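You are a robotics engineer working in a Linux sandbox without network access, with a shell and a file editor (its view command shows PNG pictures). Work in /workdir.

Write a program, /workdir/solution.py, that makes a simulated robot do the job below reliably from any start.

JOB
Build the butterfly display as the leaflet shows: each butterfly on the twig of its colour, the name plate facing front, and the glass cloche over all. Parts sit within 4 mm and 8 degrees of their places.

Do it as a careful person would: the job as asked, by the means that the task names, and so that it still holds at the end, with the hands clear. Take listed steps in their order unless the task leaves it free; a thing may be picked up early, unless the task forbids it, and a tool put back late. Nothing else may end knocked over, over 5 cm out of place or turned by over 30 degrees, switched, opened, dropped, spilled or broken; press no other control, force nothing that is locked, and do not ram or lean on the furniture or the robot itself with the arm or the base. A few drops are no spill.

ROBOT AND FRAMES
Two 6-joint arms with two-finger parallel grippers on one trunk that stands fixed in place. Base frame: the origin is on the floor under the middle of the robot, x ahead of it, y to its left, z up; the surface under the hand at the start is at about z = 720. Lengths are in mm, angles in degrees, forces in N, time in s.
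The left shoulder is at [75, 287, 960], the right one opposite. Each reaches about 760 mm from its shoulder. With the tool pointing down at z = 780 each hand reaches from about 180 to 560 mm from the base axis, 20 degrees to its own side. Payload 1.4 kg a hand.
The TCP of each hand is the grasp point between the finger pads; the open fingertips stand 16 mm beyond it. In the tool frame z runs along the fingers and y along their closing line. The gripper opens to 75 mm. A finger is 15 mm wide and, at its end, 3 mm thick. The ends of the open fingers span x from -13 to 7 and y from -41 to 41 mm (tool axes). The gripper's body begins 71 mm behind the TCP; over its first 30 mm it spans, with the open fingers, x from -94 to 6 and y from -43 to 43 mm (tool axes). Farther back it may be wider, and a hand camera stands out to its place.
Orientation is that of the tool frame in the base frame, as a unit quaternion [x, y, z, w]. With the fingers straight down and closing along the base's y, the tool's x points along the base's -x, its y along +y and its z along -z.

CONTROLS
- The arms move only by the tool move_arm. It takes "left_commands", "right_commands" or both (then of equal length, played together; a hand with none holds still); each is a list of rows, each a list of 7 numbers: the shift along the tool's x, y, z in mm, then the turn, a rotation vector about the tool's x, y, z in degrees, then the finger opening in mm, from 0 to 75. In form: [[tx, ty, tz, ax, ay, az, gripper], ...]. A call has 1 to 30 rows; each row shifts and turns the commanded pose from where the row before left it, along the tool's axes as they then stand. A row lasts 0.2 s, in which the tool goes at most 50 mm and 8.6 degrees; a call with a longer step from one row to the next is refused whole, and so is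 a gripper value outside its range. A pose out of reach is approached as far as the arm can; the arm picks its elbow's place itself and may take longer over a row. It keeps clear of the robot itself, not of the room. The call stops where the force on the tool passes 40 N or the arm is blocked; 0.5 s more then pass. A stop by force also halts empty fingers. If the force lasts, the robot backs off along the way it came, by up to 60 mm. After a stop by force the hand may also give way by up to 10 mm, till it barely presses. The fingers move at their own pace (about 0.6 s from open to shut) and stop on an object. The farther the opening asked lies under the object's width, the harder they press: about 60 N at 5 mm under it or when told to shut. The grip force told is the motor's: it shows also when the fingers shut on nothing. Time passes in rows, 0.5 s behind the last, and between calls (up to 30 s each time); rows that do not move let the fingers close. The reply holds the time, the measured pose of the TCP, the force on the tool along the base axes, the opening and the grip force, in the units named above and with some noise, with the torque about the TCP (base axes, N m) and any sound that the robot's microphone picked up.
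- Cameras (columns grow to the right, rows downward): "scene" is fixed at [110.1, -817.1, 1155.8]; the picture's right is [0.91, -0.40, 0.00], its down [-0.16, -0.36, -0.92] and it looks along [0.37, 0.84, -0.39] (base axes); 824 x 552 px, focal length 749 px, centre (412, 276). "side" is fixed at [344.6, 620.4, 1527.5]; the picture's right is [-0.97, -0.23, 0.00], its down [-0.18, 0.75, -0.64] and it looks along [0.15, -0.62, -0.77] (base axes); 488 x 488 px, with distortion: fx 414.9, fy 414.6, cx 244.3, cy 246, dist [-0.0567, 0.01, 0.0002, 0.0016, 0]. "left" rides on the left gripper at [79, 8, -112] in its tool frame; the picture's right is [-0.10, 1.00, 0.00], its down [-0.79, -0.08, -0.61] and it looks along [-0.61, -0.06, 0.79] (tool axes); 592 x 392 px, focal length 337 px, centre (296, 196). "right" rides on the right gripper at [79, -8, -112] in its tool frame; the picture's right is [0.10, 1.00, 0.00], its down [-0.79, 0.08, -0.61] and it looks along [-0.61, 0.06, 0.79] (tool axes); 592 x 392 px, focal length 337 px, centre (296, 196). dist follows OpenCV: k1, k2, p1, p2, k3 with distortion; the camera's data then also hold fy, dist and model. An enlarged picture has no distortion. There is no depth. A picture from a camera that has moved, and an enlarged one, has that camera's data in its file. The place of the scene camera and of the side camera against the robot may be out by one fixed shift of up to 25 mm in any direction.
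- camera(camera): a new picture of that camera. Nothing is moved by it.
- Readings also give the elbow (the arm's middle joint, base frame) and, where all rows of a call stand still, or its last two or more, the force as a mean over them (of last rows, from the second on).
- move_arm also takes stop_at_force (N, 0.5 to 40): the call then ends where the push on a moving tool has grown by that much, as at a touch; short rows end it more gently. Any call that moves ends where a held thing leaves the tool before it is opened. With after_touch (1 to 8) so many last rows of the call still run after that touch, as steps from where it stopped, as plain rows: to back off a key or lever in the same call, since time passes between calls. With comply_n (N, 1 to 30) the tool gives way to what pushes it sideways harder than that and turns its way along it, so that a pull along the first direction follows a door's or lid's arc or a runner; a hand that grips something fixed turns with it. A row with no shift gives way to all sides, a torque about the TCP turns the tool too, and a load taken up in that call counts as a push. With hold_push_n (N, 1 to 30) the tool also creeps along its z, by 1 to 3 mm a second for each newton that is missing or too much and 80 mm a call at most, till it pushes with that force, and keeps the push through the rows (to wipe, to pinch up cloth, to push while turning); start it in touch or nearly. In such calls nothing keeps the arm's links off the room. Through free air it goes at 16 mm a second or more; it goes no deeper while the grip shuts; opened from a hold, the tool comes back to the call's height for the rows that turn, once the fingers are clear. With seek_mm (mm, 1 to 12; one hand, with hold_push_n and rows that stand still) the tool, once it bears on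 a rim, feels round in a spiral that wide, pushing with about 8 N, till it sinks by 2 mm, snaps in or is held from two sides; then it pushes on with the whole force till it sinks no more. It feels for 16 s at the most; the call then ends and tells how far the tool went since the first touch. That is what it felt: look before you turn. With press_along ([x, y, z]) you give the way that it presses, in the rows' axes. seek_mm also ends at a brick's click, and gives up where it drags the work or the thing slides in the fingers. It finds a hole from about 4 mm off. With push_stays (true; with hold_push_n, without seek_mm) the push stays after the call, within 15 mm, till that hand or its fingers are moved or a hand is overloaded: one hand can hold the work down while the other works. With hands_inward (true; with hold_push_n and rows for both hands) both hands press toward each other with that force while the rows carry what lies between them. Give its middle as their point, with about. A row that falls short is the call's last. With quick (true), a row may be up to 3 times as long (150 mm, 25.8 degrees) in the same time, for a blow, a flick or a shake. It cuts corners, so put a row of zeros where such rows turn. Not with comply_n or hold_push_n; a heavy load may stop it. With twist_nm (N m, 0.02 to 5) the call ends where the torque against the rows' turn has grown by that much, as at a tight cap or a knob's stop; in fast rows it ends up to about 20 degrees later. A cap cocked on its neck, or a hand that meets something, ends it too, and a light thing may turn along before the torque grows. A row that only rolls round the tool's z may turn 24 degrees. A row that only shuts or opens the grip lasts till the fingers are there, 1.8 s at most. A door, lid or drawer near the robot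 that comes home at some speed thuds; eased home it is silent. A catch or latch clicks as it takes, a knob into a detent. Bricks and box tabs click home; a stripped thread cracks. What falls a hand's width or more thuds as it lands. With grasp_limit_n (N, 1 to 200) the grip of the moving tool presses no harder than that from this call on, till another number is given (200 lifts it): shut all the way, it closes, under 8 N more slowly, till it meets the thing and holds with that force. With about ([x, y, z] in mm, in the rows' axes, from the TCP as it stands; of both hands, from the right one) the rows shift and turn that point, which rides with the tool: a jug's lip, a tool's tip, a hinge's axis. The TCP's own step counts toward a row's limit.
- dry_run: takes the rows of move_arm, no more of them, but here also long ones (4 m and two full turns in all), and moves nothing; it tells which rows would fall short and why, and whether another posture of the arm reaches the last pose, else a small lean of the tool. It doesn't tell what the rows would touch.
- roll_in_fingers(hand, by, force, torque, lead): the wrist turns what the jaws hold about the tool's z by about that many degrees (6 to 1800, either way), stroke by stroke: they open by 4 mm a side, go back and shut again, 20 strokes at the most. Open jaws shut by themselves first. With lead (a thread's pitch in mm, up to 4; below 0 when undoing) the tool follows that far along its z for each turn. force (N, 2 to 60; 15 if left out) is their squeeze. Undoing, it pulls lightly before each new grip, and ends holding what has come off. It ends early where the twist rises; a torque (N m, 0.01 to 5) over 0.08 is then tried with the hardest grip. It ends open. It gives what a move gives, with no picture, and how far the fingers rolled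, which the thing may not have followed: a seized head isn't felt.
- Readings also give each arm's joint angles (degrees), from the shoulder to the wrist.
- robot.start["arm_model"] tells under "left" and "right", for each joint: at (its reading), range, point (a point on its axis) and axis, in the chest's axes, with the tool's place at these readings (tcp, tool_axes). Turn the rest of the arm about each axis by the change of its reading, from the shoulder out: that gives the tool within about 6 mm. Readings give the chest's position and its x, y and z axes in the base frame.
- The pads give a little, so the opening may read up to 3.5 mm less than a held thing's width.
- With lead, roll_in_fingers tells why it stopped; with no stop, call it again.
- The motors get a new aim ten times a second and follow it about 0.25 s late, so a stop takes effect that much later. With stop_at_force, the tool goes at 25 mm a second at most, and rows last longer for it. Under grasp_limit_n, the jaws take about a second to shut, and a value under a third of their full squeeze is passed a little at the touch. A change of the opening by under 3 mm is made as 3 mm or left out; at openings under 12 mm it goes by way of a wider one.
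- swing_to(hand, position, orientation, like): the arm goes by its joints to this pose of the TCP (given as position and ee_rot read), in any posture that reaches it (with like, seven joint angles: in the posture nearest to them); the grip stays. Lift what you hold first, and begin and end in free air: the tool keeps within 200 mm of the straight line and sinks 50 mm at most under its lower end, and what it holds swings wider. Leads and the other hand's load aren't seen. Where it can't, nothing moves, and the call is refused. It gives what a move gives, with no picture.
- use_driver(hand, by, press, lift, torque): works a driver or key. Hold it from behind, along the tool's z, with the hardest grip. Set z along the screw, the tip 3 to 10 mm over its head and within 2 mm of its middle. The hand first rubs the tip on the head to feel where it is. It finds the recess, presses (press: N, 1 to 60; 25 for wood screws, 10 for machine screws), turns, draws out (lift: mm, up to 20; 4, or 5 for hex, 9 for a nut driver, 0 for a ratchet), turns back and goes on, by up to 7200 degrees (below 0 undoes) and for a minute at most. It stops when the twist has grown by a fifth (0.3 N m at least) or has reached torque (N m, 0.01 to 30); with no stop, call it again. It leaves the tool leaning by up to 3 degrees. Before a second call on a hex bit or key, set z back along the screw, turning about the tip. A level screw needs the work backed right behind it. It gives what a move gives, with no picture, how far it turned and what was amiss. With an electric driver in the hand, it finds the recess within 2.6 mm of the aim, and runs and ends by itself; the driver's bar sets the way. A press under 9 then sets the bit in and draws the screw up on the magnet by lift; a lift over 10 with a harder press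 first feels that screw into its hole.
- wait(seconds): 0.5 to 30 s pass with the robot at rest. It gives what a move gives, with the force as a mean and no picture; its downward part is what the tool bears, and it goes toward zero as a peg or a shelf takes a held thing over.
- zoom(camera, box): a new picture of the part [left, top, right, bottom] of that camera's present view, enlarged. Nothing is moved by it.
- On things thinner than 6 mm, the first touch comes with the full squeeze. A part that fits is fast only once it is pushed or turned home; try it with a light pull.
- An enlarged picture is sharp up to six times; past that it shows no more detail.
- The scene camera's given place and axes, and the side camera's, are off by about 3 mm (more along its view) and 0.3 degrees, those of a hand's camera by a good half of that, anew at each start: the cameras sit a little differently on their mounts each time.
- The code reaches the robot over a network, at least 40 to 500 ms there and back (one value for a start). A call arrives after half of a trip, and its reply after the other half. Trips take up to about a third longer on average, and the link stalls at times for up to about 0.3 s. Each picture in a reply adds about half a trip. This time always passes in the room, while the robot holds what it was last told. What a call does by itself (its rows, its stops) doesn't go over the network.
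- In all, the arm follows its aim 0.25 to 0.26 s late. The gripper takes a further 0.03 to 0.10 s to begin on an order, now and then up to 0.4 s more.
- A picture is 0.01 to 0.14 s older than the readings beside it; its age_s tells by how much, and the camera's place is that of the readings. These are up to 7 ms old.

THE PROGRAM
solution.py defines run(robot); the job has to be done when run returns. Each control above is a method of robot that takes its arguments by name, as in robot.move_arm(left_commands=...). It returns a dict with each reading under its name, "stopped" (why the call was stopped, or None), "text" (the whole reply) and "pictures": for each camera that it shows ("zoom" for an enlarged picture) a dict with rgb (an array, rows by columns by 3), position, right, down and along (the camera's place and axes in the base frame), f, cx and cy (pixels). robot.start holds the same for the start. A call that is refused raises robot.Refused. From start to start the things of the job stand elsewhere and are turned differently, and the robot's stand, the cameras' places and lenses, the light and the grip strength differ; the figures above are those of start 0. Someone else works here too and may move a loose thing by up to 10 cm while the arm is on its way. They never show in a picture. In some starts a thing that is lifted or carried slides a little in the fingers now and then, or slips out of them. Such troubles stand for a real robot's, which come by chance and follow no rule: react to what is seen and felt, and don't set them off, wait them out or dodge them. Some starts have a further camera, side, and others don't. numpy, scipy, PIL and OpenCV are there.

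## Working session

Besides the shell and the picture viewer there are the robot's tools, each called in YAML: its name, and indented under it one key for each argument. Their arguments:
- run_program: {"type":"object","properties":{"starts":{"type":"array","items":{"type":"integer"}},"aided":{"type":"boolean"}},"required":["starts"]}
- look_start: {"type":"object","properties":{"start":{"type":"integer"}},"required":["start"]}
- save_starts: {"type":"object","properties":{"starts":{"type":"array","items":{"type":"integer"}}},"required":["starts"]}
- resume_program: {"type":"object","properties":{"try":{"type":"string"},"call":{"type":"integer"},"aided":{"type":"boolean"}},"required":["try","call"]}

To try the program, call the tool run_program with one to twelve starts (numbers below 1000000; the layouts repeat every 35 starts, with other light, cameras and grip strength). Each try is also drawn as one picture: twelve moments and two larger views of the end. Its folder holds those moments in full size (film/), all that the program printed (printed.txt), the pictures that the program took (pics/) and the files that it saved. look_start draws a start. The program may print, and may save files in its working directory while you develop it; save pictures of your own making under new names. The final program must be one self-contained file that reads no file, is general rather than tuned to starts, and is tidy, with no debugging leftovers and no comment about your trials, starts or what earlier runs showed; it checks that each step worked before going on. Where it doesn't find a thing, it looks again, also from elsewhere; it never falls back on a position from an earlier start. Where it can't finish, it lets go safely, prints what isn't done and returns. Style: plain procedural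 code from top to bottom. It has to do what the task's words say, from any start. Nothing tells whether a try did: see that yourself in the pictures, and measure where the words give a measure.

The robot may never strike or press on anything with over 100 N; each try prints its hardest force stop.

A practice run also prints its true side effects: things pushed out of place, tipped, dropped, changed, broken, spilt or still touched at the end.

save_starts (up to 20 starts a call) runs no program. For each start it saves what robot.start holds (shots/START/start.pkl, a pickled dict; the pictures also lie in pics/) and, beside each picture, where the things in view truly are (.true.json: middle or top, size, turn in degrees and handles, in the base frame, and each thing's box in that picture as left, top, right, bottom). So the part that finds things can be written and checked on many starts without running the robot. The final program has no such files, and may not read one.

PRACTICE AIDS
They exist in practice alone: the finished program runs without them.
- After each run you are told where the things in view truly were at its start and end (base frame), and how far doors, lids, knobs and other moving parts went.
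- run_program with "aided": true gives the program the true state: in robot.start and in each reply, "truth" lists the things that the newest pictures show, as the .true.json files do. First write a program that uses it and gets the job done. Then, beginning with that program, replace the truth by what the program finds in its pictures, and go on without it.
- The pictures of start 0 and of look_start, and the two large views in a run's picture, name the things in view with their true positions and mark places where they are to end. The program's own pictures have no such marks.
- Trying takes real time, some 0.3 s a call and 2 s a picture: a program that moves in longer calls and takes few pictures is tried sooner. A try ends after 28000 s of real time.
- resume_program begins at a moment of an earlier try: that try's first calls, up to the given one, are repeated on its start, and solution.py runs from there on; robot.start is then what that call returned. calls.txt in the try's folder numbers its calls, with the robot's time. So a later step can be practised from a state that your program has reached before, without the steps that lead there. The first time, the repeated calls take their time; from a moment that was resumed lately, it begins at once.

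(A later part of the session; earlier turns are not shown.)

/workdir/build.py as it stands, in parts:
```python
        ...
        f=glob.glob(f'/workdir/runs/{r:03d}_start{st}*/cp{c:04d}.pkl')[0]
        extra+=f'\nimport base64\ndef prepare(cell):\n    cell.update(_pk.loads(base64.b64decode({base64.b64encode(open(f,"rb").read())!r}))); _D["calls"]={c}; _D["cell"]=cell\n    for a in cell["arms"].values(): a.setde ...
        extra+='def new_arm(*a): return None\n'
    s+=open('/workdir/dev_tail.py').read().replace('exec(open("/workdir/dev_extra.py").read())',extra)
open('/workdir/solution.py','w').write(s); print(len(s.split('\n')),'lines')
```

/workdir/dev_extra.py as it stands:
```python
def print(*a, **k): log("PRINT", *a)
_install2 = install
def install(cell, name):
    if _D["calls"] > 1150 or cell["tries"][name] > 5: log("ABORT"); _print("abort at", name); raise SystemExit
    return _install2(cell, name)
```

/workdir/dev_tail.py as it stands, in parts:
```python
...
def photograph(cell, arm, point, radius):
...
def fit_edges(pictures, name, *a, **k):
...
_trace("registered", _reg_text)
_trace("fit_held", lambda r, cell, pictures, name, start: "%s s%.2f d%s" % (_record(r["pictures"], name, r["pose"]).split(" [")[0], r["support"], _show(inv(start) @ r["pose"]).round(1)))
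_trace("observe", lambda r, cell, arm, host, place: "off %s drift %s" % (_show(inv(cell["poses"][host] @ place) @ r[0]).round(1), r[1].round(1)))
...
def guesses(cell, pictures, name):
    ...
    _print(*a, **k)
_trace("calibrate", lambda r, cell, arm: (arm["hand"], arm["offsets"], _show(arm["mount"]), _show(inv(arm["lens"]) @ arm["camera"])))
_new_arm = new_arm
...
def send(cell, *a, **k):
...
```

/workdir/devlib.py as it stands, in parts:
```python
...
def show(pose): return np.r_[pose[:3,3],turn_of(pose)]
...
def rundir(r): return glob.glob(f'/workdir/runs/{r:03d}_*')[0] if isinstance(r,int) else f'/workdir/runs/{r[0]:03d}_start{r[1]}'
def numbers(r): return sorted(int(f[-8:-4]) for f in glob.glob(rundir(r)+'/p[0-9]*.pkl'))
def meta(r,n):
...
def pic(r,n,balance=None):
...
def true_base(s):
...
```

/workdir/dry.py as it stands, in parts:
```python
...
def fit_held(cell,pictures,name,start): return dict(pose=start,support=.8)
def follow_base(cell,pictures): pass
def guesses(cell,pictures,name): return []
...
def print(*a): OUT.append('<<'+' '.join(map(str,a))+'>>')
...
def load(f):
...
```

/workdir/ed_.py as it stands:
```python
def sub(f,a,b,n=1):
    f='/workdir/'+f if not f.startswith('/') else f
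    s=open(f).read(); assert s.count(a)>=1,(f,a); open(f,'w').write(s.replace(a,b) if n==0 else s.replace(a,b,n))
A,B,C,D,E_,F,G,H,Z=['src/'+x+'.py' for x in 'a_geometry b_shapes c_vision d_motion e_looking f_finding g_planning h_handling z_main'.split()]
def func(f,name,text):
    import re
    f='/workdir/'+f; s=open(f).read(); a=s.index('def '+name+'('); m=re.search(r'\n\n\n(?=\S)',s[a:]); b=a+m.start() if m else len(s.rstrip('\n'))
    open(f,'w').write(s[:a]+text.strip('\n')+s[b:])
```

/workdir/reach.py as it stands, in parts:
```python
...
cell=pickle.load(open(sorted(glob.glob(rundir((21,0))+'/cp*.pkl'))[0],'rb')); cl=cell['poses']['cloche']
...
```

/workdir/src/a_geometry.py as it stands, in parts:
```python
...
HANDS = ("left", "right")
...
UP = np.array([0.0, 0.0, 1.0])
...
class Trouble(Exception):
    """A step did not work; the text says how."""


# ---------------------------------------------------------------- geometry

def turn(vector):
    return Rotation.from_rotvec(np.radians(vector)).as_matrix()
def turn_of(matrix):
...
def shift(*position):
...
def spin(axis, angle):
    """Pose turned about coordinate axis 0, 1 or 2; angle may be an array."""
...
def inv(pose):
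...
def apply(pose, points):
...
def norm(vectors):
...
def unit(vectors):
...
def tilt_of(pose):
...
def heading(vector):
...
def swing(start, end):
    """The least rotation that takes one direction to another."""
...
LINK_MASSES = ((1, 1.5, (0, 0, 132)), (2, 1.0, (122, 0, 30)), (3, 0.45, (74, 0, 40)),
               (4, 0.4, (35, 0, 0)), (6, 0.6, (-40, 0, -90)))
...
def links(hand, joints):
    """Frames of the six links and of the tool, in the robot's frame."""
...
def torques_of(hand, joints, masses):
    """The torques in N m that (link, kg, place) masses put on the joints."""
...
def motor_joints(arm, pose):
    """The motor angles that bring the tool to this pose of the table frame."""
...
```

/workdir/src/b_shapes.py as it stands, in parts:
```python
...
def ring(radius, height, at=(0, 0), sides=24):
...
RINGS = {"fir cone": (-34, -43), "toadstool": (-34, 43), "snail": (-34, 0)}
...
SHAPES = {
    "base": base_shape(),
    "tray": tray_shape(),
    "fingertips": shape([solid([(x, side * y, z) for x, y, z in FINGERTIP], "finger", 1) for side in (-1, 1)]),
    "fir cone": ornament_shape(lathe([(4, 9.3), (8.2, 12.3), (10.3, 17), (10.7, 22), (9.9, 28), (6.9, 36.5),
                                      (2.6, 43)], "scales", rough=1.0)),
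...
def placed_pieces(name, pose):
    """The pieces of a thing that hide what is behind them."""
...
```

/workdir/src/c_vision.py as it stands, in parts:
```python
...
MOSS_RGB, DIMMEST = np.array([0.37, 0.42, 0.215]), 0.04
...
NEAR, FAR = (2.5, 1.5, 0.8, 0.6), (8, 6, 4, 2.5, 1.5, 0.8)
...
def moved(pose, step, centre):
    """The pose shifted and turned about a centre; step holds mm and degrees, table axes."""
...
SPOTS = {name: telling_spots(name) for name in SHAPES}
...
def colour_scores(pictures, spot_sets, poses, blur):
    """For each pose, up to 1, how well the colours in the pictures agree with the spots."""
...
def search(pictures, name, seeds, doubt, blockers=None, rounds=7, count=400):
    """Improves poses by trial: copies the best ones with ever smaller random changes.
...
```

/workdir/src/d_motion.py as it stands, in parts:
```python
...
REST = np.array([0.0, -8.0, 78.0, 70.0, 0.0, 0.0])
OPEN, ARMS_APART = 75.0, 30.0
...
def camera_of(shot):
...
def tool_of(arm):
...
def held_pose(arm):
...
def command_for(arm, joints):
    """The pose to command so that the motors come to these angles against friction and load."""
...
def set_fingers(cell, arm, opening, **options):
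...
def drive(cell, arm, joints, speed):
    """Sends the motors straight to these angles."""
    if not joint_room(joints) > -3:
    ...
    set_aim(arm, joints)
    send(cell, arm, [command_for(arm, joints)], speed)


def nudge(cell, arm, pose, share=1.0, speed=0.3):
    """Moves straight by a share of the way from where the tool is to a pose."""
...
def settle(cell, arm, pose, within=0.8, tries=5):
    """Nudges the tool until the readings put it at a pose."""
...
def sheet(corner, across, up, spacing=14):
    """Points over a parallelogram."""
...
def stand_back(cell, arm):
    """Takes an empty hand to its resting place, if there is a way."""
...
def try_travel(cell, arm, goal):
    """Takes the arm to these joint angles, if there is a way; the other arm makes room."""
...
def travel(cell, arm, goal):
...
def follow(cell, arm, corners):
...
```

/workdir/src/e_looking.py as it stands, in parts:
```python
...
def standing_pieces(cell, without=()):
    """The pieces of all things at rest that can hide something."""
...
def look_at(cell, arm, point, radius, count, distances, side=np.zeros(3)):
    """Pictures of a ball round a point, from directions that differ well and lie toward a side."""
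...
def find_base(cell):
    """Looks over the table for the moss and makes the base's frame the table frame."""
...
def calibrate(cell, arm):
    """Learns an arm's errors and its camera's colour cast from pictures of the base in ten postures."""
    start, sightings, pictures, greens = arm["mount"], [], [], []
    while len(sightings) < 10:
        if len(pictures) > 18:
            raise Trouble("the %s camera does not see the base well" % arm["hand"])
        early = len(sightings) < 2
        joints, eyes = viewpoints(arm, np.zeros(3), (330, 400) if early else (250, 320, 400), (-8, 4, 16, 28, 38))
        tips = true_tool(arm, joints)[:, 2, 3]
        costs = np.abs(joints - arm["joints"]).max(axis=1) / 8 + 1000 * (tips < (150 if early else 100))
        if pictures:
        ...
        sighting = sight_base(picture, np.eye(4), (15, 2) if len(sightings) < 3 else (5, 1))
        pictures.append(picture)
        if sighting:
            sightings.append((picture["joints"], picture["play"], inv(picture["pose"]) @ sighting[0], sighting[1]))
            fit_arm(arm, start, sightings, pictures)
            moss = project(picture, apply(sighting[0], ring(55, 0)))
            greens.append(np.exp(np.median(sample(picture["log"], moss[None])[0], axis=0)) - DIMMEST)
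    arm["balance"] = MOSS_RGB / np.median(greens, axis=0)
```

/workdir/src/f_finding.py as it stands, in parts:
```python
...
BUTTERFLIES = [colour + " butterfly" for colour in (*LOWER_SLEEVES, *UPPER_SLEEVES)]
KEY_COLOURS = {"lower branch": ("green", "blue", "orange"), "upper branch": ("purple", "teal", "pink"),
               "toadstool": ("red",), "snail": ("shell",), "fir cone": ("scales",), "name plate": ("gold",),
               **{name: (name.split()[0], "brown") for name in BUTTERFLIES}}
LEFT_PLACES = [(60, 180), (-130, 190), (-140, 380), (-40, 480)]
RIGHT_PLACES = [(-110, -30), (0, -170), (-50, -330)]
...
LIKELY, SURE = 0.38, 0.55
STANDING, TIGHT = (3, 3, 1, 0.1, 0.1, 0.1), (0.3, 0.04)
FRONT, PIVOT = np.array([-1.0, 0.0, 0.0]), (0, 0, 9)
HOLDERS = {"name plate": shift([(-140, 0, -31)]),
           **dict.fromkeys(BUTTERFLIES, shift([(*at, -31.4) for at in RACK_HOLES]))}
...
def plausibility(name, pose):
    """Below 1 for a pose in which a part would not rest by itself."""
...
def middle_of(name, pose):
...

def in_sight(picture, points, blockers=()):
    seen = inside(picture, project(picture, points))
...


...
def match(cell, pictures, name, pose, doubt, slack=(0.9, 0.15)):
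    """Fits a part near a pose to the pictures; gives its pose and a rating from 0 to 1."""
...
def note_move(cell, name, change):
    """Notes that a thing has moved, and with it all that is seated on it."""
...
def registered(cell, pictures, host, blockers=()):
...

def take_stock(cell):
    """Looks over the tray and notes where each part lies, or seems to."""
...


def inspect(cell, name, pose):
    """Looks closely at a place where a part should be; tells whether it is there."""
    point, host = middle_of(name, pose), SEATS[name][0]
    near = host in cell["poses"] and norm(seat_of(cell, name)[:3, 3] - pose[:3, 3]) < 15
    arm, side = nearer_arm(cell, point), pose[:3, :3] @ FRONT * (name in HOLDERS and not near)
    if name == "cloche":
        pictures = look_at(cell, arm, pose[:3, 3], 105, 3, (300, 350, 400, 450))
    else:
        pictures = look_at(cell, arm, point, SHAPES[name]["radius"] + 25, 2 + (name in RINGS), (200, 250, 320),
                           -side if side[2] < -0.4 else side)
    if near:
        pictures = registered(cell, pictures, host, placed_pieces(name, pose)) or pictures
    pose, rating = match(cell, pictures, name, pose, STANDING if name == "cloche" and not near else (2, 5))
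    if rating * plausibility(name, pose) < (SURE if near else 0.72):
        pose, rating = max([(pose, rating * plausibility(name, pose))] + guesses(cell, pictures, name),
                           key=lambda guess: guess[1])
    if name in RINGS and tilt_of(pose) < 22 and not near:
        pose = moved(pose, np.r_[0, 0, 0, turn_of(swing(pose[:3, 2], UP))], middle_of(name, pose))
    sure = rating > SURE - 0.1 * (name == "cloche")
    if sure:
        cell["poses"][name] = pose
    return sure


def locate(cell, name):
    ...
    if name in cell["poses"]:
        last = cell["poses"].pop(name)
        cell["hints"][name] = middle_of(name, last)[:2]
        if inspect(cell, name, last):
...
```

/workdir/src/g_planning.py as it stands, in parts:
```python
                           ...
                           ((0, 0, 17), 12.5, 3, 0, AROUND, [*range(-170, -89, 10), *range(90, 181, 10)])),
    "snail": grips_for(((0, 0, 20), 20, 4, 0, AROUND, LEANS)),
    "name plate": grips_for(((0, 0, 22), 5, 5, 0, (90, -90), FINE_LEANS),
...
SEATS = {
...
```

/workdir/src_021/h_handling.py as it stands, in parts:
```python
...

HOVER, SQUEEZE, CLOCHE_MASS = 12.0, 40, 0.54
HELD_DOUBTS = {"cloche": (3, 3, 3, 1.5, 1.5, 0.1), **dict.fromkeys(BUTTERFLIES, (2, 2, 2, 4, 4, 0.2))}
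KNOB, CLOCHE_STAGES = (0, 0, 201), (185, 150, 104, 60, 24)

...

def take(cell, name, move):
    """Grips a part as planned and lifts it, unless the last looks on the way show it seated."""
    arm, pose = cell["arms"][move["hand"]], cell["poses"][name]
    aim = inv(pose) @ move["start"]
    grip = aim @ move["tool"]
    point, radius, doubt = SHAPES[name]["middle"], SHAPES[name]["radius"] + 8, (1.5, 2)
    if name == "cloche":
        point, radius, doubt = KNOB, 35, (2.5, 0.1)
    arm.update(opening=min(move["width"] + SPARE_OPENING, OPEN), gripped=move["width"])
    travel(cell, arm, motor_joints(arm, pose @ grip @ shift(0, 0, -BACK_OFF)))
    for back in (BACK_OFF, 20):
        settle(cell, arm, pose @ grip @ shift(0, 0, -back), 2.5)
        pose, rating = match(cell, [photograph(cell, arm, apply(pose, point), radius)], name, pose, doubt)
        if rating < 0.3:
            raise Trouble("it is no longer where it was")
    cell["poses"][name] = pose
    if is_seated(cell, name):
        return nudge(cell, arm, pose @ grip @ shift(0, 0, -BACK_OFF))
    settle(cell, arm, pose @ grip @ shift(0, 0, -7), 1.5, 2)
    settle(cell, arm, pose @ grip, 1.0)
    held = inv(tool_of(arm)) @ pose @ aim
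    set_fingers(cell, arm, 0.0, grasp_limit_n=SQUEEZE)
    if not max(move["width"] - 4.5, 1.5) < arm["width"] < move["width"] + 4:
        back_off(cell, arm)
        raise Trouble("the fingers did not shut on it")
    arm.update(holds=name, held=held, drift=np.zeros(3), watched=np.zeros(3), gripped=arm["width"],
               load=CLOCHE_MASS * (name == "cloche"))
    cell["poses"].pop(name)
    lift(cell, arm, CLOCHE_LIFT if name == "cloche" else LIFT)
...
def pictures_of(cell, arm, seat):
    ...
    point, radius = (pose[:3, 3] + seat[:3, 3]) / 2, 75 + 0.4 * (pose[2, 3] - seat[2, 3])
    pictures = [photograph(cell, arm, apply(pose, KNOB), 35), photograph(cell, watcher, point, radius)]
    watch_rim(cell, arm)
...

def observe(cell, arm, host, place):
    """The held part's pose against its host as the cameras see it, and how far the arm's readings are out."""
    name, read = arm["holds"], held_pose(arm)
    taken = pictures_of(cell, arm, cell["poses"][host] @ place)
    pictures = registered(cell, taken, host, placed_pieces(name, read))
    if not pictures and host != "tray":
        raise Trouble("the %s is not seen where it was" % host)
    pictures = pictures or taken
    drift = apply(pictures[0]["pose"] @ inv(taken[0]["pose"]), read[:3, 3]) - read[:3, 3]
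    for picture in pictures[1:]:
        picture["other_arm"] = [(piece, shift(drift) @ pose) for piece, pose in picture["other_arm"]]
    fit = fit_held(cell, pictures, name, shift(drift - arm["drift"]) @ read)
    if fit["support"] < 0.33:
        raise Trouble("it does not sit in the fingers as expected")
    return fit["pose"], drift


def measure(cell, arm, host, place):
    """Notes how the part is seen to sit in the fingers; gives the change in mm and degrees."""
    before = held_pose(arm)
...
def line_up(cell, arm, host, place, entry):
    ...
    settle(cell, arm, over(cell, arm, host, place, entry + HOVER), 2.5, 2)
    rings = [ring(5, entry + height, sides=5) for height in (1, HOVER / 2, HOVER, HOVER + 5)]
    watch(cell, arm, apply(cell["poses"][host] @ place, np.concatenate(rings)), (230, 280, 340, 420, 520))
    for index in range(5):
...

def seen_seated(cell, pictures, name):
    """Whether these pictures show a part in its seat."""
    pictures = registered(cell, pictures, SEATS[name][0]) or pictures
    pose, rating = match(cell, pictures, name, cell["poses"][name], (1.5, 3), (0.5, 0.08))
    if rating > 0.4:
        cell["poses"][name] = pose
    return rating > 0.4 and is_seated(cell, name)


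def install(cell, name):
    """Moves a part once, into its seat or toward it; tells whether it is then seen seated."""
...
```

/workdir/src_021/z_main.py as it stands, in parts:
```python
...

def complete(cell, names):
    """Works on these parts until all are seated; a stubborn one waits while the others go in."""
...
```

resume_program:
  try: "021_start0"
  call: 391

```text
start 0: the program ran to its end; ended at 643 s after 98 calls; force stops 0; side effects: flutter white is still touched; picture: runs/024_start0/film.png
truly, at the start (base frame, mm): round cloche base middle [496.0, -50.0, 747.0], turned -90.0 degrees; lower branch middle [428.0, 141.0, 765.0], turned -90.0 degrees; blue butterfly middle [474.0, -310.0, 763.0], turned -90.0 degrees; orange butterfly middle [549.0, -340.0, 763.0], turned -90.0 degrees; white butterfly middle [399.0, -354.0, 763.0], turned -90.0 degrees; green butterfly middle [550.0, -190.0, 763.0], turned -90.0 degrees; upper branch middle [336.0, 126.0, 764.0], turned -72.0 degrees; yellow butterfly middle [399.0, -429.0, 763.0], turned -90.0 degrees; red butterfly middle [550.0, -265.0, 763.0], turned -90.0 degrees; pink butterfly middle [399.0, -279.0, 763.0], turned -90.0 degrees; teal butterfly middle [474.0, -385.0, 763.0], turned -90.0 degrees; purple butterfly middle [475.0, -235.0, 763.0], turned -90.0 degrees; snail shell middle [435.0, 267.0, 744.0], turned -57.0 degrees; toadstool middle [363.0, 394.0, 750.0], turned -180.0 degrees; fir cone middle [348.0, 285.0, 751.0], turned 143.0 degrees; butterfly name plate middle [356.0, -49.0, 748.0], turned -90.0 degrees
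truly, at the end (base frame, mm): round cloche base middle [496.0, -50.0, 747.0], turned -90.0 degrees; lower branch middle [516.0, -50.0, 784.0], turned -91.0 degrees; blue butterfly middle [500.0, 2.0, 816.0], turned -90.0 degrees; orange butterfly middle [549.0, -340.0, 763.0], turned -90.0 degrees; white butterfly middle [542.0, -28.0, 835.0], turned -91.0 degrees; green butterfly middle [550.0, -190.0, 763.0], turned -90.0 degrees; upper branch middle [336.0, 126.0, 764.0], turned -72.0 degrees; yellow butterfly middle [399.0, -429.0, 763.0], turned -90.0 degrees; red butterfly middle [550.0, -265.0, 763.0], turned -90.0 degrees; pink butterfly middle [400.0, -279.0, 763.0], turned -90.0 degrees; teal butterfly middle [474.0, -385.0, 763.0], turned -90.0 degrees; purple butterfly middle [475.0, -235.0, 763.0], turned -90.0 degrees; snail shell middle [462.0, -50.0, 773.0], turned -153.0 degrees; toadstool middle [462.0, -7.0, 778.0], turned -102.0 degrees; fir cone middle [462.0, -93.0, 779.0], turned -12.0 degrees; butterfly name plate middle [436.0, -50.0, 771.0], turned -90.0 degrees
['stopped', 'text', '1.96 times; it has an f, cx and cy of its own', 'pictures']
```

```bash
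cd /workdir && cat > t.py <<'EOF'
exec(open('/workdir/devlib.py').read())
for w,S in pickle.load(open(sorted(glob.glob('runs/*/out.pkl'))[-1],'rb')): print(w,S[:,1:4].mean(axis=0).round(1),np.ptp(S[:,1:4],axis=0).round(1),S[0,10:] if S[0,10] else '')
EOF
python3 t.py
```

```text
(None, 'still') [543.  -30.  839.2] [3.2 2.4 4.9] 
(None, 'moved') [543.8 -31.6 834.8] [0.9 0.7 4.1] 
(None, 'w') [543.1 -31.3 832.5] [0. 0. 0.] [10.6 31.8]
(41, 'still') [543.8 -31.7 834. ] [2.3 0.5 3.7] 
(41, 'moved') [541.6 -30.6 833.5] [2.1 0.4 4.9] 
(41, 'w') [541.9 -31.7 833.5] [0. 0. 0.] [10.6 31.4]
(30, 'still') [540.8 -31.  831.2] [0. 0. 0.] 
(30, 'moved') [542.7 -29.1 840.9] [0.  0.1 0.1] 
(30, 'w') [542.2 -29.3 840.9] [0. 0. 0.] [10.6 32. ]
(20, 'still') [542.7 -29.1 840.9] [0. 0. 0.] 
(20, 'moved') [544.2 -30.9 838.9] [0. 0. 0.] 
(20, 'w') [544.  -31.1 838.8] [0. 0. 0.] [10.6 31.7]
(40, 'still') [543.6 -31.5 836.2] [1.1 1.1 1.9] 
(40, 'moved') [544.3 -30.4 837.9] [0. 0. 0.] 
(40, 'w') [544.  -30.6 838.2] [0. 0. 0.] [10.6 31.6]
(200, 'still') [544.  -30.7 838.3] [0. 0. 0.] 
(200, 'moved') [543.8 -31.9 841.5] [0. 0. 0.] 
(200, 'w') [543.4 -31.8 841.7] [0. 0. 0.] [10.4 59.6]
(40, 'still') [543.7 -32.  841.3] [0. 0. 0.] 
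(40, 'moved') [541.5 -30.4 837.1] [0.3 0.5 0.3] 
(40, 'w') [541.3 -30.3 837.3] [0. 0. 0.] [10.6 37.7]
```

```bash
cd /workdir && cat > t.py <<'EOF'
exec(open('/workdir/devlib.py').read())
R=[]
for r in ((21,0),(21,13),(21,18),(20,0),(20,2),(20,7),(20,15),(20,18),(21,3)):
    M=pickle.load(open(rundir(r)+'/log.pkl','rb'))['moves']; calls=np.array([m[0] for m in M]); A=[]; seen=set()
    for n in numbers(r)[25:]:
        m=meta(r,n); a=m['arms'][m['hand']]; T=camera_of(m['shot'])@inv(a['lens'])
        d=(inv(links(a['hand'],a['joints'])[-1])@T)[:3,3]; i=np.searchsorted(calls,n)-1; k=max(k for k in range(i+1) if M[k][1]==m['hand'])
        if k in seen: continue
        seen.add(k); A.append(dict(r=r,n=n,h=m['hand'],d=d,rest=k<i,holds=a['holds'],tq=torques_of(a['hand'],a['joints']+a['offsets'],LINK_MASSES),j=a['joints'],w=a['width']))
    for h in HANDS:
        c=np.median([x['d'] for x in A if x['h']==h],axis=0)
        for x in A:
            if x['h']==h: x['e']=norm(x['d']-c)
    R+=A
pickle.dump(R,open('v/trem.pkl','wb'))
for x in sorted((x for x in R if x['rest']),key=lambda x:-x['e'])[:22]: print(x['r'],x['n'],x['holds'],'%.1f'%x['e'],x['j'].round(),x['tq'][3:].round(2))
for rest in (0,1):
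  for holds in (0,1):
    X=[x for x in R if x['rest']==rest and bool(x['holds'])==holds]; t=np.array([np.abs(x['tq'][3:5]) for x in X]); e=np.array([x['e'] for x in X])
    print('rest',rest,'holds',holds)
    for lo,hi in ((0,.15),(.15,.3),(.3,.6),(.6,3)):
        print('  t4',lo,' | '.join('n%d %s'%(s.sum(),np.percentile(e[s],[50,90]).round(1) if s.any() else '') for s in [(t[:,0]>=lo)&(t[:,0]<hi)&(t[:,1]>=a)&(t[:,1]<b) for a,b in ((0,.07),(.07,.2),(.2,3))]))
EOF
python3 t.py 2>/dev/null
```

```text
(20, 0) 960 purple butterfly 2.5 [ 19.  44.  64.  66.  18. 110.] [ 0.37 -0.21 -0.  ]
(21, 0) 392 white butterfly 2.1 [ 20.  64.  44.  66.  19. 111.] [ 0.36 -0.22  0.  ]
(20, 0) 980 purple butterfly 1.9 [ 17.  44.  67.  61.  23. 108.] [ 0.42 -0.26 -0.  ]
(20, 0) 518 green butterfly 1.4 [ 14.  60.  52.  64.  19. 103.] [ 0.32 -0.22 -0.  ]
(20, 0) 911 yellow butterfly 1.3 [ 27.  47.  59.  70.   6. 106.] [ 0.33 -0.09 -0.  ]
(20, 0) 1043 teal butterfly 1.1 [ 14.  49.  60.  67.  19. 105.] [ 0.34 -0.22 -0.  ]
(20, 0) 709 orange butterfly 1.0 [  6.  52.  78.  47.  69. -86.] [ 0.25 -0.54  0.  ]
(20, 0) 865 yellow butterfly 1.0 [ 28.  49.  55.  73.   4. 108.] [ 0.3  -0.07 -0.  ]
(21, 13) 682 yellow butterfly 0.8 [ 22.  40.  71.  71.   7. 102.] [ 0.22 -0.09 -0.  ]
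(21, 0) 434 white butterfly 0.8 [-22.  36. 106.  44.  11.  68.] [ 0.04 -0.14 -0.  ]
(21, 13) 265 toadstool 0.7 [ 51.  50.  87.  47. -40. -88.] [0.16 0.4  0.  ]
(20, 2) 816 pink butterfly 0.7 [ 20.  56.  43.  76.  10. 115.] [ 0.32 -0.12  0.  ]
(20, 2) 662 green butterfly 0.7 [ 12.  55.  59.  60.  15. 108.] [ 0.33 -0.17 -0.  ]
(21, 0) 97 fir cone 0.6 [-43.  55.  64.  32. -13.  25.] [0.9  0.12 0.  ]
(20, 2) 237 toadstool 0.6 [  51.   49.   95.   21.  -48. -107.] [0.49 0.44 0.  ]
(20, 2) 949 teal butterfly 0.6 [ 11.  46.  63.  65.  15. 109.] [ 0.34 -0.17 -0.  ]
(20, 2) 395 lower branch 0.6 [ 27.  38.  88.  24. -13.  21.] [ 0.9   0.11 -0.  ]
(20, 18) 737 white butterfly 0.6 [ 14.  59.  63.  16.  56. -51.] [ 0.97 -0.38 -0.  ]
(21, 13) 145 snail 0.6 [ -37.   60.   60.   51.  -22. -106.] [ 0.34  0.22 -0.  ]
(21, 18) 293 name plate 0.6 [ 31.  52.  65.  48.  10. -61.] [ 0.47 -0.09  0.  ]
(20, 2) 863 yellow butterfly 0.6 [ 25.  45.  61.  71.  -1. 110.] [ 0.24 -0.01 -0.  ]
(20, 18) 164 fir cone 0.5 [-40.  57.  67.  13.  -1.  -3.] [ 1.22 -0.02  0.  ]
rest 0 holds 0
  t4 0 n42 [0.3 0.6] | n94 [0.4 0.8] | n121 [0.4 0.9]
  t4 0.15 n105 [0.3 0.7] | n84 [0.5 0.8] | n102 [0.5 0.8]
  t4 0.3 n72 [0.4 1. ] | n134 [0.4 0.8] | n161 [0.4 0.7]
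  t4 0.6 n212 [0.4 0.9] | n333 [0.4 0.9] | n215 [0.4 0.8]
rest 0 holds 1
  t4 0 n31 [0.3 0.7] | n5 [0.5 0.7] | n29 [0.4 0.9]
  t4 0.15 n77 [0.4 0.7] | n58 [0.4 0.9] | n28 [0.5 1.1]
  t4 0.3 n1 [0.6 0.6] | n58 [0.5 1.4] | n86 [0.4 1.3]
  t4 0.6 n155 [0.3 0.8] | n34 [0.2 0.5] | n64 [0.3 0.8]
rest 1 holds 0
  t4 0 n0  | n0  | n3 [0.3 0.3]
  t4 0.15 n0  | n0  | n2 [0.3 0.3]
  t4 0.3 n0  | n0  | n3 [0.2 0.3]
  t4 0.6 n2 [0.2 0.2] | n1 [0.4 0.4] | n1 [0.1 0.1]
rest 1 holds 1
  t4 0 n4 [0.1 0.3] | n3 [0.2 0.7] | n5 [0.3 0.4]
  t4 0.15 n28 [0.3 0.5] | n20 [0.3 0.5] | n8 [0.4 0.8]
  t4 0.3 n1 [0.3 0.3] | n23 [0.3 0.7] | n24 [0.4 1.7]
  t4 0.6 n23 [0.2 0.4] | n9 [0.3 0.6] | n22 [0.3 0.5]
```

```bash
cd /workdir
grep -l "no longer" runs/*/log.txt | tr '\n' ' '; for r in 016_start9 020_start15; do grep -B4 -A12 -m1 "no longer" runs/$r/log.txt | grep "match\|=====" | cut -c1-170; done; python3 - <<'EOF'
exec(open('/workdir/devlib.py').read())
print([(s,*true_base(s)[:2,3].astype(int).tolist(),round(heading(true_base(s)[:,0]))) for s in range(25)])
EOF
```

```text
runs/014_start0/log.txt runs/017_start18/log.txt runs/017_start7/log.txt runs/020_start18/log.txt runs/021_start18/log.txt [(0, 496, -50, 0), (1, 523, -104, 1), (2, 512, -90, 1), (3, 522, 0, 0), (4, 479, -51, -2), (5, 522, 0, 0), (6, 522, 50, 0), (7, 419, -159, 0), (8, 464, -59, 1), (9, 431, -158, 0), (10, 522, 0, 0), (11, 477, -49, -1), (12, 518, -60, 0), (13, 466, -101, 0), (14, 422, -100, 0), (15, 472, -100, 0), (16, 478, -54, 0), (17, 522, 0, 0), (18, 563, -52, 1), (19, 475, -57, -2), (20, 472, -100, 0), (21, 481, -42, 0), (22, 472, -100, 0), (23, 469, -42, -1), (24, 472, -100, 0)]
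```

```bash
cd /workdir; for r in 016_start9 020_start15; do grep "PRINT" runs/$r/log.txt | head -5 | cut -c1-120; done
```

```text
[226 377s] PRINT snail: it does not go in; trying again
[520 730s] PRINT green butterfly: the lower branch is not seen where it was; trying again
[578 797s] PRINT orange butterfly: it does not go in; trying again
[678 914s] PRINT fir cone: it does not go in; trying again
[714 944s] PRINT fir cone: it does not go in; trying again
```

```bash
cd /workdir && cat > e1.py <<'EOF'
from ed_ import *
sub(D,'''    """Sends the motors straight to these angles."""''','''    """Sends the motors straight to these angles and lets the arm come to rest."""''')
sub(D,'send(cell, arm, [command_for(arm, joints)], speed)','send(cell, arm, [command_for(arm, joints)] * 3, speed)')
sub(A,'''    """A step did not work; the text says how."""
''','''    """A step did not work; the text says how."""


class HostMissing(Trouble):
    """What a part is to go into is not where it was."""
''')
# calibration restarts when the base is gone
sub(E_,'''    """Learns an arm's errors and its camera's colour cast from pictures of the base in ten postures."""
    start, sightings, pictures, greens = arm["mount"], [], [], []
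    while len(sightings) < 10:
        if len(pictures) > 18:
            raise Trouble("the %s camera does not see the base well" % arm["hand"])
''','''    """Learns an arm's errors and its camera's colour cast from pictures of the base in ten postures.

    Tells whether the base stayed in sight.
    """
    start, sightings, pictures, greens, misses = arm["mount"], [], [], [], 0
    while len(sightings) < 10:
        if misses > 3 or len(pictures) > 20:
            return False
''')
sub(E_,'''        pictures.append(picture)
        if sighting:
''','''        pictures.append(picture)
        misses = 0 if sighting else misses + 1
        if sighting:
''')
sub(E_,'''    arm["balance"] = MOSS_RGB / np.median(greens, axis=0)
''','''    arm["balance"] = arm["balance"] * MOSS_RGB / np.median(greens, axis=0)
    stand_back(cell, arm)
    return True
''')
sub(F,'STANDING, TIGHT = (3, 3, 1, 0.1, 0.1, 0.1), (0.3, 0.04)','STANDING, SLIDING, TIGHT = (3, 3, 1, 0.1, 0.1, 0.1), (6, 6, 0.1, 0.01, 0.01, 3), (0.3, 0.04)')
sub(F,'FRONT, PIVOT = np.array([-1.0, 0.0, 0.0]), (0, 0, 9)','FRONT, PIVOT, KNOB = np.array([-1.0, 0.0, 0.0]), (0, 0, 9), (0, 0, 201)')
sub(H,'KNOB, CLOCHE_STAGES = (0, 0, 201), (185, 150, 104, 60, 24)','CLOCHE_STAGES = (185, 150, 104, 60, 24)')
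sub(F,'''def in_sight(''','''def focus_of(name, pose, margin):
    """The middle and the radius of the ball that a close picture of a part has to show."""
    if name == "cloche":
        return apply(pose, KNOB), 27 + margin
    return middle_of(name, pose), SHAPES[name]["radius"] + margin


def in_sight(''')
func(F,'take_stock','''
def sweep(pictures, name, pose):
    """The place, up to 12 cm from a pose, at which a thing's colours agree best with the pictures."""
    seeds = shift(sheet((-120, -120, 0), (240, 0, 0), (0, 240, 0), 6)) @ pose
    return search(pictures, name, seeds, (4, 4, 0, 0, 0, 2))[0]


def follow_base(cell, pictures):
    """Notes where the base stands, if the pictures show that it has been moved."""
    known = cell["poses"]["base"]
    places = {name: inv(known) @ cell["poses"][name] for name in cell["done"]}

    def fit_from(start):
        blockers = [piece for name, place in places.items() for piece in placed_pieces(name, start @ place)]
        return fit_edges(pictures, "base", start, SLIDING, blockers, FAR)

    fit = fit_from(known)
    if fit["support"] < 0.6:
        turns = fit_from(sweep(pictures, "base", known))["pose"] @ spin(2, np.arange(-60, 60, 1.5))
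        scores = sum(colour_scores(pictures, [SPOTS[name]] * len(pictures), turns @ place, 2)
                     for name, place in dict(places, base=np.eye(4)).items())
        fit = fit_from(turns[scores.argmax()])
    change = inv(known) @ fit["pose"]
    if fit["support"] > 0.6 and (norm(change[:2, 3]) > 2.5 or abs(turn_of(change)[2]) > 1.5):
        note_move(cell, "base", fit["pose"] @ inv(known))


def seek_base(cell):
    """Looks for the base with a free hand, round where it was last seen."""
    arm = next(arm for arm in cell["arms"].values() if not arm["holds"])
    follow_base(cell, look_at(cell, arm, cell["poses"]["base"][:3, 3], 190, 3, (380, 420, 460)))


def survey_tray(cell, arm, places, side=np.zeros(3)):
    """Pictures of places on the tray; where the base stood off its place, the arm's frame is set by the tray."""
    pictures = survey(cell, places, 2, side, arm)
    square = spin(2, heading(arm["mount"][:, 0]))
    usual, other = (fit_edges(pictures, "tray", start, SLIDING, reaches=FAR)
                    for start in (np.eye(4), sweep(pictures, "tray", square)))
    if other["support"] < usual["support"] + 0.15 or norm(other["pose"][:2, 3]) < 8:
        return pictures
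    arm["mount"] = inv(other["pose"]) @ arm["mount"]
    cell["poses"]["base"] = inv(other["pose"])
    return survey(cell, places, 2, side, arm)


def take_stock(cell):
    """Looks over the tray and notes where each part lies, or seems to."""
    pictures = survey_tray(cell, cell["arms"]["left"], LEFT_PLACES)
    pose, rating = cloche_guess(cell, pictures)
    if rating > SURE - 0.1:
        cell["poses"]["cloche"] = pose
    pictures += survey_tray(cell, cell["arms"]["right"], RIGHT_PLACES, FRONT)
    for name in sorted(KEY_COLOURS, key=lambda name: name in RINGS):
        for pose, rating in guesses(cell, pictures, name)[:1]:
            if rating > LIKELY:
                cell["poses"][name] = pose
''')
func(F,'survey','''
def survey(cell, places, count, side=np.zeros(3), arm=None):
    """Wide pictures of these places on the table, by this arm or else by the nearer one."""
    pictures = []
    for place in places:
        point = np.r_[place, -20.0]
        pictures += look_at(cell, arm or nearer_arm(cell, point), point, 150, count, (340, 400), side)
    return pictures
''')
func(F,'inspect','''
def inspect(cell, name, pose):
    """Looks closely at a place where a part should be; tells whether it is there."""
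    (point, radius), host = focus_of(name, pose, 25), SEATS[name][0]
    near = host in cell["poses"] and norm(seat_of(cell, name)[:3, 3] - pose[:3, 3]) < 15
    arm, side = nearer_arm(cell, point), pose[:3, :3] @ FRONT * (name in HOLDERS and not near)
    if name == "cloche" and not near:
        pictures = look_at(cell, arm, pose[:3, 3], 105, 3, (300, 350, 400, 450))
    else:
        pictures = look_at(cell, arm, point, radius, 2 + (name in RINGS), (200, 250, 320),
                           -side if side[2] < -0.4 else side)
    if near:
        pictures = registered(cell, pictures, host, placed_pieces(name, pose)) or pictures
    pose, rating = match(cell, pictures, name, pose, STANDING if name == "cloche" else (2, 5))
    if rating * plausibility(name, pose) < (SURE if near else 0.72):
        pose, rating = max([(pose, rating * plausibility(name, pose))] + guesses(cell, pictures, name),
                           key=lambda guess: guess[1])
    if name in RINGS and tilt_of(pose) < 22 and not near:
        pose = moved(pose, np.r_[0, 0, 0, turn_of(swing(pose[:3, 2], UP))], middle_of(name, pose))
    sure = rating > SURE - 0.1 * (name == "cloche")
    if sure:
        cell["poses"][name] = pose
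    return sure
''')
sub(F,'''        last = cell["poses"].pop(name)
''','''        last = cell["poses"][name] if name == "cloche" else cell["poses"].pop(name)
''')
func(Z,'prepare','''
def prepare(cell):
    """Finds the base, learns each arm's errors from it and looks where the parts are."""
    for arm in cell["arms"].values():
        follow(cell, arm, [arm["joints"], REST])
    for _ in range(3):
        find_base(cell)
        if all(calibrate(cell, cell["arms"][hand]) for hand in HANDS[::-1]):
            return take_stock(cell)
    raise Trouble("the hand cameras do not see the base well")
''')
s=open('/workdir/'+Z).read(); a=s.index('def follow_base'); b=s.index('def complete'); open('/workdir/'+Z,'w').write(s[:a]+s[b:])
# handling
func(H,'take','''
def take(cell, name, move):
    """Grips a part as planned and lifts it, unless the last looks on the way show it seated."""
    arm, pose = cell["arms"][move["hand"]], cell["poses"][name]
    aim = inv(pose) @ move["start"]
    grip = aim @ move["tool"]
    arm.update(opening=min(move["width"] + SPARE_OPENING, OPEN), gripped=move["width"])
    travel(cell, arm, motor_joints(arm, pose @ grip @ shift(0, 0, -BACK_OFF)))
    for back in (BACK_OFF, 20):
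        settle(cell, arm, pose @ grip @ shift(0, 0, -back), 2.5)
        pose = glance(cell, arm, name, pose)
    cell["poses"][name] = pose
    if is_seated(cell, name):
        return nudge(cell, arm, pose @ grip @ shift(0, 0, -BACK_OFF))
    settle(cell, arm, pose @ grip @ shift(0, 0, -7), 1.5, 2)
    settle(cell, arm, pose @ grip, 1.0)
    held = inv(tool_of(arm)) @ pose @ aim
    set_fingers(cell, arm, 0.0, grasp_limit_n=GENTLE_GRIP)
    if not max(move["width"] - 4.5, 1.5) < arm["width"] < move["width"] + 4:
        back_off(cell, arm)
        raise Trouble("the fingers did not shut on it")
    if name in BUTTERFLIES:
        set_fingers(cell, arm, 0.0, grasp_limit_n=FULL_GRIP)
    arm.update(holds=name, held=held, drift=np.zeros(3), watched=np.zeros(3), gripped=arm["width"],
               load=CLOCHE_MASS * (name == "cloche"))
    cell["poses"].pop(name)
    lift(cell, arm, CLOCHE_LIFT if name == "cloche" else LIFT)
''')
sub(H,'def take(','''def glance(cell, arm, name, pose):
    """A part's pose as one picture by the hand before it shows it; a rough outline does not tell its distance."""
    point, radius = focus_of(name, pose, 8)
    picture = photograph(cell, arm, point, radius)
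    seen, rating = match(cell, [picture], name, pose, (2.5, 0.1) if name == "cloche" else (2, 0.5))
    if rating < 0.3:
        raise Trouble("it is no longer where it was")
    view = unit(point - picture["pose"][:3, 3]) * (name in ("snail", "fir cone"))
    return shift(view * (view @ (point - middle_of(name, seen)))) @ seen


def take(''')
sub(H,'HOVER, SQUEEZE, CLOCHE_MASS = 12.0, 40, 0.54','HOVER, GENTLE_GRIP, FULL_GRIP, CLOCHE_MASS = 12.0, 40, 200, 0.54')
sub(H,'photograph(cell, arm, apply(pose, KNOB), 35)','photograph(cell, arm, *focus_of(name, pose, 8))')
func(H,'fit_held','''
def shares_found(fit):
    """For each picture of a fit, the share of the outline that was found; little outline counts as mostly found."""
    return (fit["found"] + 7) / (fit["sought"] + 10)


def fit_held(cell, pictures, name, start):
    """Fits a held part near a pose; the farther off a fit lies, the better its outline has to match."""
    doubt = np.array(HELD_DOUBTS.get(name, (2, 2, 2, 4, 4, 4)))
    blockers, top = standing_pieces(cell), apply(start, 1.4 * SHAPES[name]["middle"])

    def fit_from(pose):
        return fit_edges(pictures, name, pose, doubt, blockers, slack=TIGHT)

    def merit(fit):
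        change = inv(start) @ fit["pose"]
        return (fit["support"] + shares_found(fit).mean()) / 2 - 0.012 * np.sqrt(norm(change[:3, 3]) + tilt_of(change))

    steps = np.zeros((1, 6))
    if name != "cloche":
        depths = np.outer((-7, -3.5, 3.5, 7), np.r_[unit(top - pictures[0]["pose"][:3, 3]), 0, 0, 0])
        steps = np.r_[steps, depths, 4 * np.eye(6)[3:5], -4 * np.eye(6)[3:5]]
    best = max(map(fit_from, moved(start, steps, top)), key=merit)
    for widening in (1, 2, 3, 4):
        if widening == 1 or shares_found(best).min() < (0.4 if name == "cloche" else 0.6):
            fit = fit_from(search(pictures, name, [start], widening * doubt, blockers)[0])
            best = fit if merit(fit) > merit(best) + 0.05 * (widening > 1) else best
    return best
''')
func(H,'observe','''
def observe(cell, arm, host, place):
    """The held part's pose against its host as the cameras see it, and how far the arm's readings are out."""
    name, read = arm["holds"], held_pose(arm)
    taken = pictures_of(cell, arm, cell["poses"][host] @ place)
    pictures = registered(cell, taken, host, placed_pieces(name, read))
    if not pictures and host != "tray":
        raise HostMissing("the %s is not seen where it was" % host)
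    if pictures and name != "cloche" and pictures[0]["adrift"]:
        raise Trouble("its own hand's camera does not make out the %s" % host)
    pictures = pictures or taken
    drift = apply(pictures[0]["pose"] @ inv(taken[0]["pose"]), read[:3, 3]) - read[:3, 3]
    for picture in pictures[1:]:
        picture["other_arm"] = [(piece, shift(drift) @ pose) for piece, pose in picture["other_arm"]]
    fit = fit_held(cell, pictures, name, shift(drift - arm["drift"]) @ read)
    if fit["support"] < 0.33 or (name != "cloche" and shares_found(fit).min() < 0.35):
        raise Trouble("it does not sit in the fingers as expected")
    return fit["pose"], drift
''')
sub(H,'''    rings = [ring(5, entry + height, sides=5) for height in (1, HOVER / 2, HOVER, HOVER + 5)]
''','''    rings = [ring(radius, entry + height, sides=5)
             for radius, height in ((5, 1), (5, HOVER / 2), (5, HOVER), (5, HOVER + 5), (8, HOVER + entry + 2))]
''')
func(H,'seen_seated','''
def seen_seated(cell, pictures, name):
    """Whether these pictures show a part in its seat."""
    pictures = registered(cell, pictures, SEATS[name][0]) or pictures
    doubt = (2.5, 0.1) if name == "cloche" else (1.5, 3)
    pose, rating = match(cell, pictures, name, cell["poses"][name], doubt, (0.5, 0.08))
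    if rating > 0.4:
        cell["poses"][name] = pose
    return rating > 0.4 and is_seated(cell, name)
''')
func(H,'install','''
def recover(cell, arm, move, trouble, attempt):
    """Lifts a part that did not go in; if its host is missing, makes way and looks for the base."""
    name, missing = arm["holds"], isinstance(trouble, HostMissing)
    if norm(held_pose(arm)[:2, 3] - move["end"][:2, 3]) < 25:
        height = CLOCHE_LIFT if name == "cloche" and (missing or attempt > 3) else 30
        lift(cell, arm, move["end"][2, 3] + height - held_pose(arm)[2, 3])
    if missing:
        if name != "cloche":
            try_travel(cell, arm, REST)
        seek_base(cell)


def install(cell, name):
    """Moves a part once, into its seat or toward it; tells whether it is then seen seated."""
    locate(cell, name)
    if is_seated(cell, name):
        return True
    move = plan(cell, name)
    arm = cell["arms"][move["hand"]]
    try:
        take(cell, name, move)
    except Trouble:
        check_hold(cell, arm)
        if not arm["holds"]:
            raise
    if not arm["holds"]:
        return True
    for attempt in range(7):
        try:
            move = plan(cell, name, regrip=attempt > 4) if attempt else move
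            put(cell, arm, move)
            break
        except Trouble as trouble:
            check_hold(cell, arm)
            if not arm["holds"]:
                raise
            print("%s: %s; trying again" % (name, trouble))
            recover(cell, arm, move, trouble, attempt)
    else:
        set_down(cell, arm)
        return False
    if not move["final"]:
        return False
    lookers = [arm] if name == "cloche" else cell["arms"].values()
    return seen_seated(cell, [photograph(cell, each, *focus_of(name, move["end"], 25)) for each in lookers], name)
''')
sub(G,'''"snail": grips_for(((0, 0, 20), 20, 4, 0, AROUND, LEANS)),''','''"snail": grips_for(((0, 0, 20), 20, 6, 0, AROUND, LEANS), ((0, 0, 20), 20, 4, 3, AROUND, LEANS)),''')
sub('dev_tail.py','''(arm["hand"], arm["offsets"], _show''','''(r, arm["hand"], arm["offsets"], arm["lead"], _show''')
EOF
python3 e1.py; export OMP_NUM_THREADS=1; python3 reach.py 0 1 3 6 18 | tail -5; LEAD=15 python3 reach.py 0 6 18 | tail -3
```

```text
0 blu -8r y90 p25 q90,53 | whi -8r y-90 p-20 q103,52 | gre -5r y-90 p-20 q62,60 | ora -4r y90 p15 q58,65 | pin -14r y90 p30 q114,42 | yel -8r y79 p20 q106,61 | pur -6r y-90 p-20 q92,68 | tea -4r y-90 p-20 q73,65 | red -6r y-90 p-20 q57,84
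1 blu -4r y-90 p-15 q67,60 | whi -11r y-90 p-25 q78,44 | gre -15r y79 p30 q53,53 | ora -14r y101 p-5 q49,51 | pin -16r y79 p30 q106,48 | yel -9r y-90 p0 q84,61 | pur -6r y-90 p-20 q75,59 | tea -7r y-101 p-10 q63,56 | red -12r y-90 p-5 q48,69
3 blu -14r y79 p40 q91,60 | whi -18r y-90 p-30 q97,39 | gre -17r y-90 p-25 q46,38 | ora -13r y79 p25 q52,59 | pin -21l y-79 p50 q62,73 | yel -16r y79 p30 q102,53 | pur -11r y-90 p-25 q84,52 | tea -11r y-90 p-25 q68,48 | red -11r y79 p40 q63,80
6 blu -18r y79 p45 q95,55 | whi -25r y79 p45 q114,42 | gre -28r y79 p35 q55,41 | ora -15r y79 p40 q61,71 | pin -17l y-79 p40 q64,66 | yel -19r y79 p40 q106,59 | pur -25r y79 p35 q92,42 | tea -15r y-90 p-30 q74,44 | red -11r y79 p40 q64,73
18 blu -17r y79 p40 q65,49 | whi -33r y79 p45 q85,38 | gre -44r y79 p40 q45,37 | ora -58r y-79 p30 q35,100 STOP | pin -45r y79 p45 q102,44 | yel -23r y79 p30 q77,49 | pur -21r y-101 p-25 q74,45 | tea -24r y-101 p-25 q44,43 | red -27r y79 p40 q35,68
0 blu -9r y90 p25 q90,53 | whi -8r y-90 p-20 q103,52 | gre -5r y-90 p-20 q62,60 | ora -4r y90 p15 q58,65 | pin -14r y79 p35 q120,62 | yel -8r y79 p20 q106,61 | pur -6r y-90 p-20 q92,68 | tea -4r y-90 p-20 q73,65 | red -6r y-90 p-20 q57,84
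6 blu -18r y79 p45 q95,55 | whi -27l y-90 p55 q49,57 | gre -35r y79 p40 q70,48 | ora -15r y79 p40 q61,71 | pin -17l y-79 p40 q64,66 | yel -19r y79 p40 q106,59 | pur -34r y79 p40 q100,50 | tea -18r y-90 p-35 q71,50 | red -11r y79 p40 q64,73
18 blu -17r y79 p45 q64,57 | whi -37r y79 p45 q85,42 | gre -50r y79 p45 q46,43 | ora -65r y-79 p45 q35,103 STOP | pin -48r y79 p45 q102,49 | yel -25r y79 p30 q77,48 | pur -24r y-101 p-25 q74,51 | tea -29r y-101 p-25 q54,47 | red NONE
```

```bash
cd /workdir && export OMP_NUM_THREADS=1; cat > t.py <<'EOF'
exec(open('/workdir/devlib.py').read())
for r in ((21,0),(21,18),(20,7),(20,15)):
    L=open(rundir(r)+'/log.txt').read().split('\n'); end=[int(l[1:].split()[0]) for l in L if 'calibrate' in l][1]
    ns=[n for n in numbers(r) if n>end][:14]
    for h,group in (('left',ns[:8]),('right',ns[8:])):
        P=[pic(r,n) for n in group]; out=[]
        for T in (np.eye(4),shift(47,-15,0),shift(-80,60,0)@spin(2,20),shift(10,95,0)):
            m=meta(r,group[0]); arm=m['arms'][h]; M0=arm['mount']; arm['mount']=T@M0; cell=dict(m,done=[])
            survey=lambda *a:[dict(p,pose=T@p['pose'],other_arm=[]) for p in P]; t=time.time()
            survey_tray(cell,arm,None); out.append('%s'%show(arm['mount']@inv(M0))[[0,1,5]].round(1))
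        print(r,h,{p['hand'] for p in P},*out,'%.1fs'%(time.time()-t),'s%.2f'%fit_edges(P,'tray',np.eye(4),SLIDING,reaches=FAR)['support'])
    for l in L:
        if ' follow_base' in l:
            n=int(l[1:].split()[0]); group=[k for k in numbers(r) if k<=n][-4:]; P=[pic(r,k) for k in group]; out=[]
            for T in (shift(30,-15,0),shift(-80,60,0)@spin(2,20),shift(10,95,0)@spin(2,-8)):
                m=meta(r,n); cell=dict(m,done=[k for k,p in m['poses'].items() if k in SEATS and norm(p[:2,3])<80]); note_move(cell,'base',T); t=time.time()
                follow_base(cell,P); out.append(show(cell['poses']['base'])[[0,1,5]].round(1))
            print('  base',len(cell['done']),*out,'%.1fs'%(time.time()-t))
EOF
python3 t.py
```

```text
(21, 0) left {'left'} [ 0. -0.  0.] [ 1.8 -2.2  0.1] [ 1.8 -2.2  0.1] [ 1.8 -2.2  0.1] 1.1s s0.82
(21, 0) right {'right'} [ 0.  0. -0.] [150.9  90.1  -0.1] [-0.4  0.6 -0.1] [74.8 45.5 -0.1] 0.8s s0.73
  base 4 [-0.5  0.5 -0.2] [-0.6  0.5 -0.1] [-0.5  0.5 -0.1] 0.9s
  base 9 [-0.2 -0.1 -0.1] [-0.  -0.  -0.2] [10. 95. -8.] 1.1s
  base 15 [ 30. -15.   0.] [-80.  60.  20.] [10. 95. -8.] 1.3s
(21, 18) left {'left'} [ 0.  0. -0.] [ 0.3 -1.   0. ] [ 0.3 -1.   0. ] [ 0.4 -1.   0. ] 1.1s s0.79
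(21, 18) right {'right'} [0. 0. 0.] [146.8  91.8   0.3] [-1.2  0.9 -0.2] [147.1  91.7   0.2] 0.9s s0.68
  base 4 [-1.  -0.2  0.1] [-1.  -0.2  0.1] [-1.  -0.2  0. ] 1.0s
(20, 7) left {'left', 'right'} [0. 0. 0.] [-1.4  0.3  0.1] [-1.4  0.3  0.1] [-1.4  0.3  0.1] 1.0s s0.67
(20, 7) right {'right'} [0. 0. 0.] [-0.3  0.4 -0.1] [-0.3  0.4 -0.1] [-0.3  0.4 -0.1] 0.8s s0.73
  base 4 [0.  0.1 0.1] [-0.   0.   0.2] [0.  0.1 0.1] 0.8s
  base 9 [-0.  -0.1 -0.1] [0.  0.  0.1] [-0.  -0.1 -0.1] 0.9s
  base 15 [ 0.1  0.3 -0.1] [-80.  60.  20.] [ 0.1  0.3 -0.1] 0.9s
(20, 15) left {'left'} [0. 0. 0.] [-0.4 -1.1  0.1] [-0.4 -1.1  0.1] [-0.4 -1.1  0.1] 0.8s s0.77
(20, 15) right {'right'} [0. 0. 0.] [150.1  90.8  -0. ] [-0.8  1.2 -0. ] [-0.8  1.2 -0. ] 0.8s s0.71
  base 4 [-0.6 -0.1 -0.3] [-0.8 -0.1 -0.2] [-0.6 -0.1 -0.3] 0.8s
  base 9 [-0.6 -0.4 -0. ] [-80.  60.  20.] [10. 95. -8.] 0.9s
```

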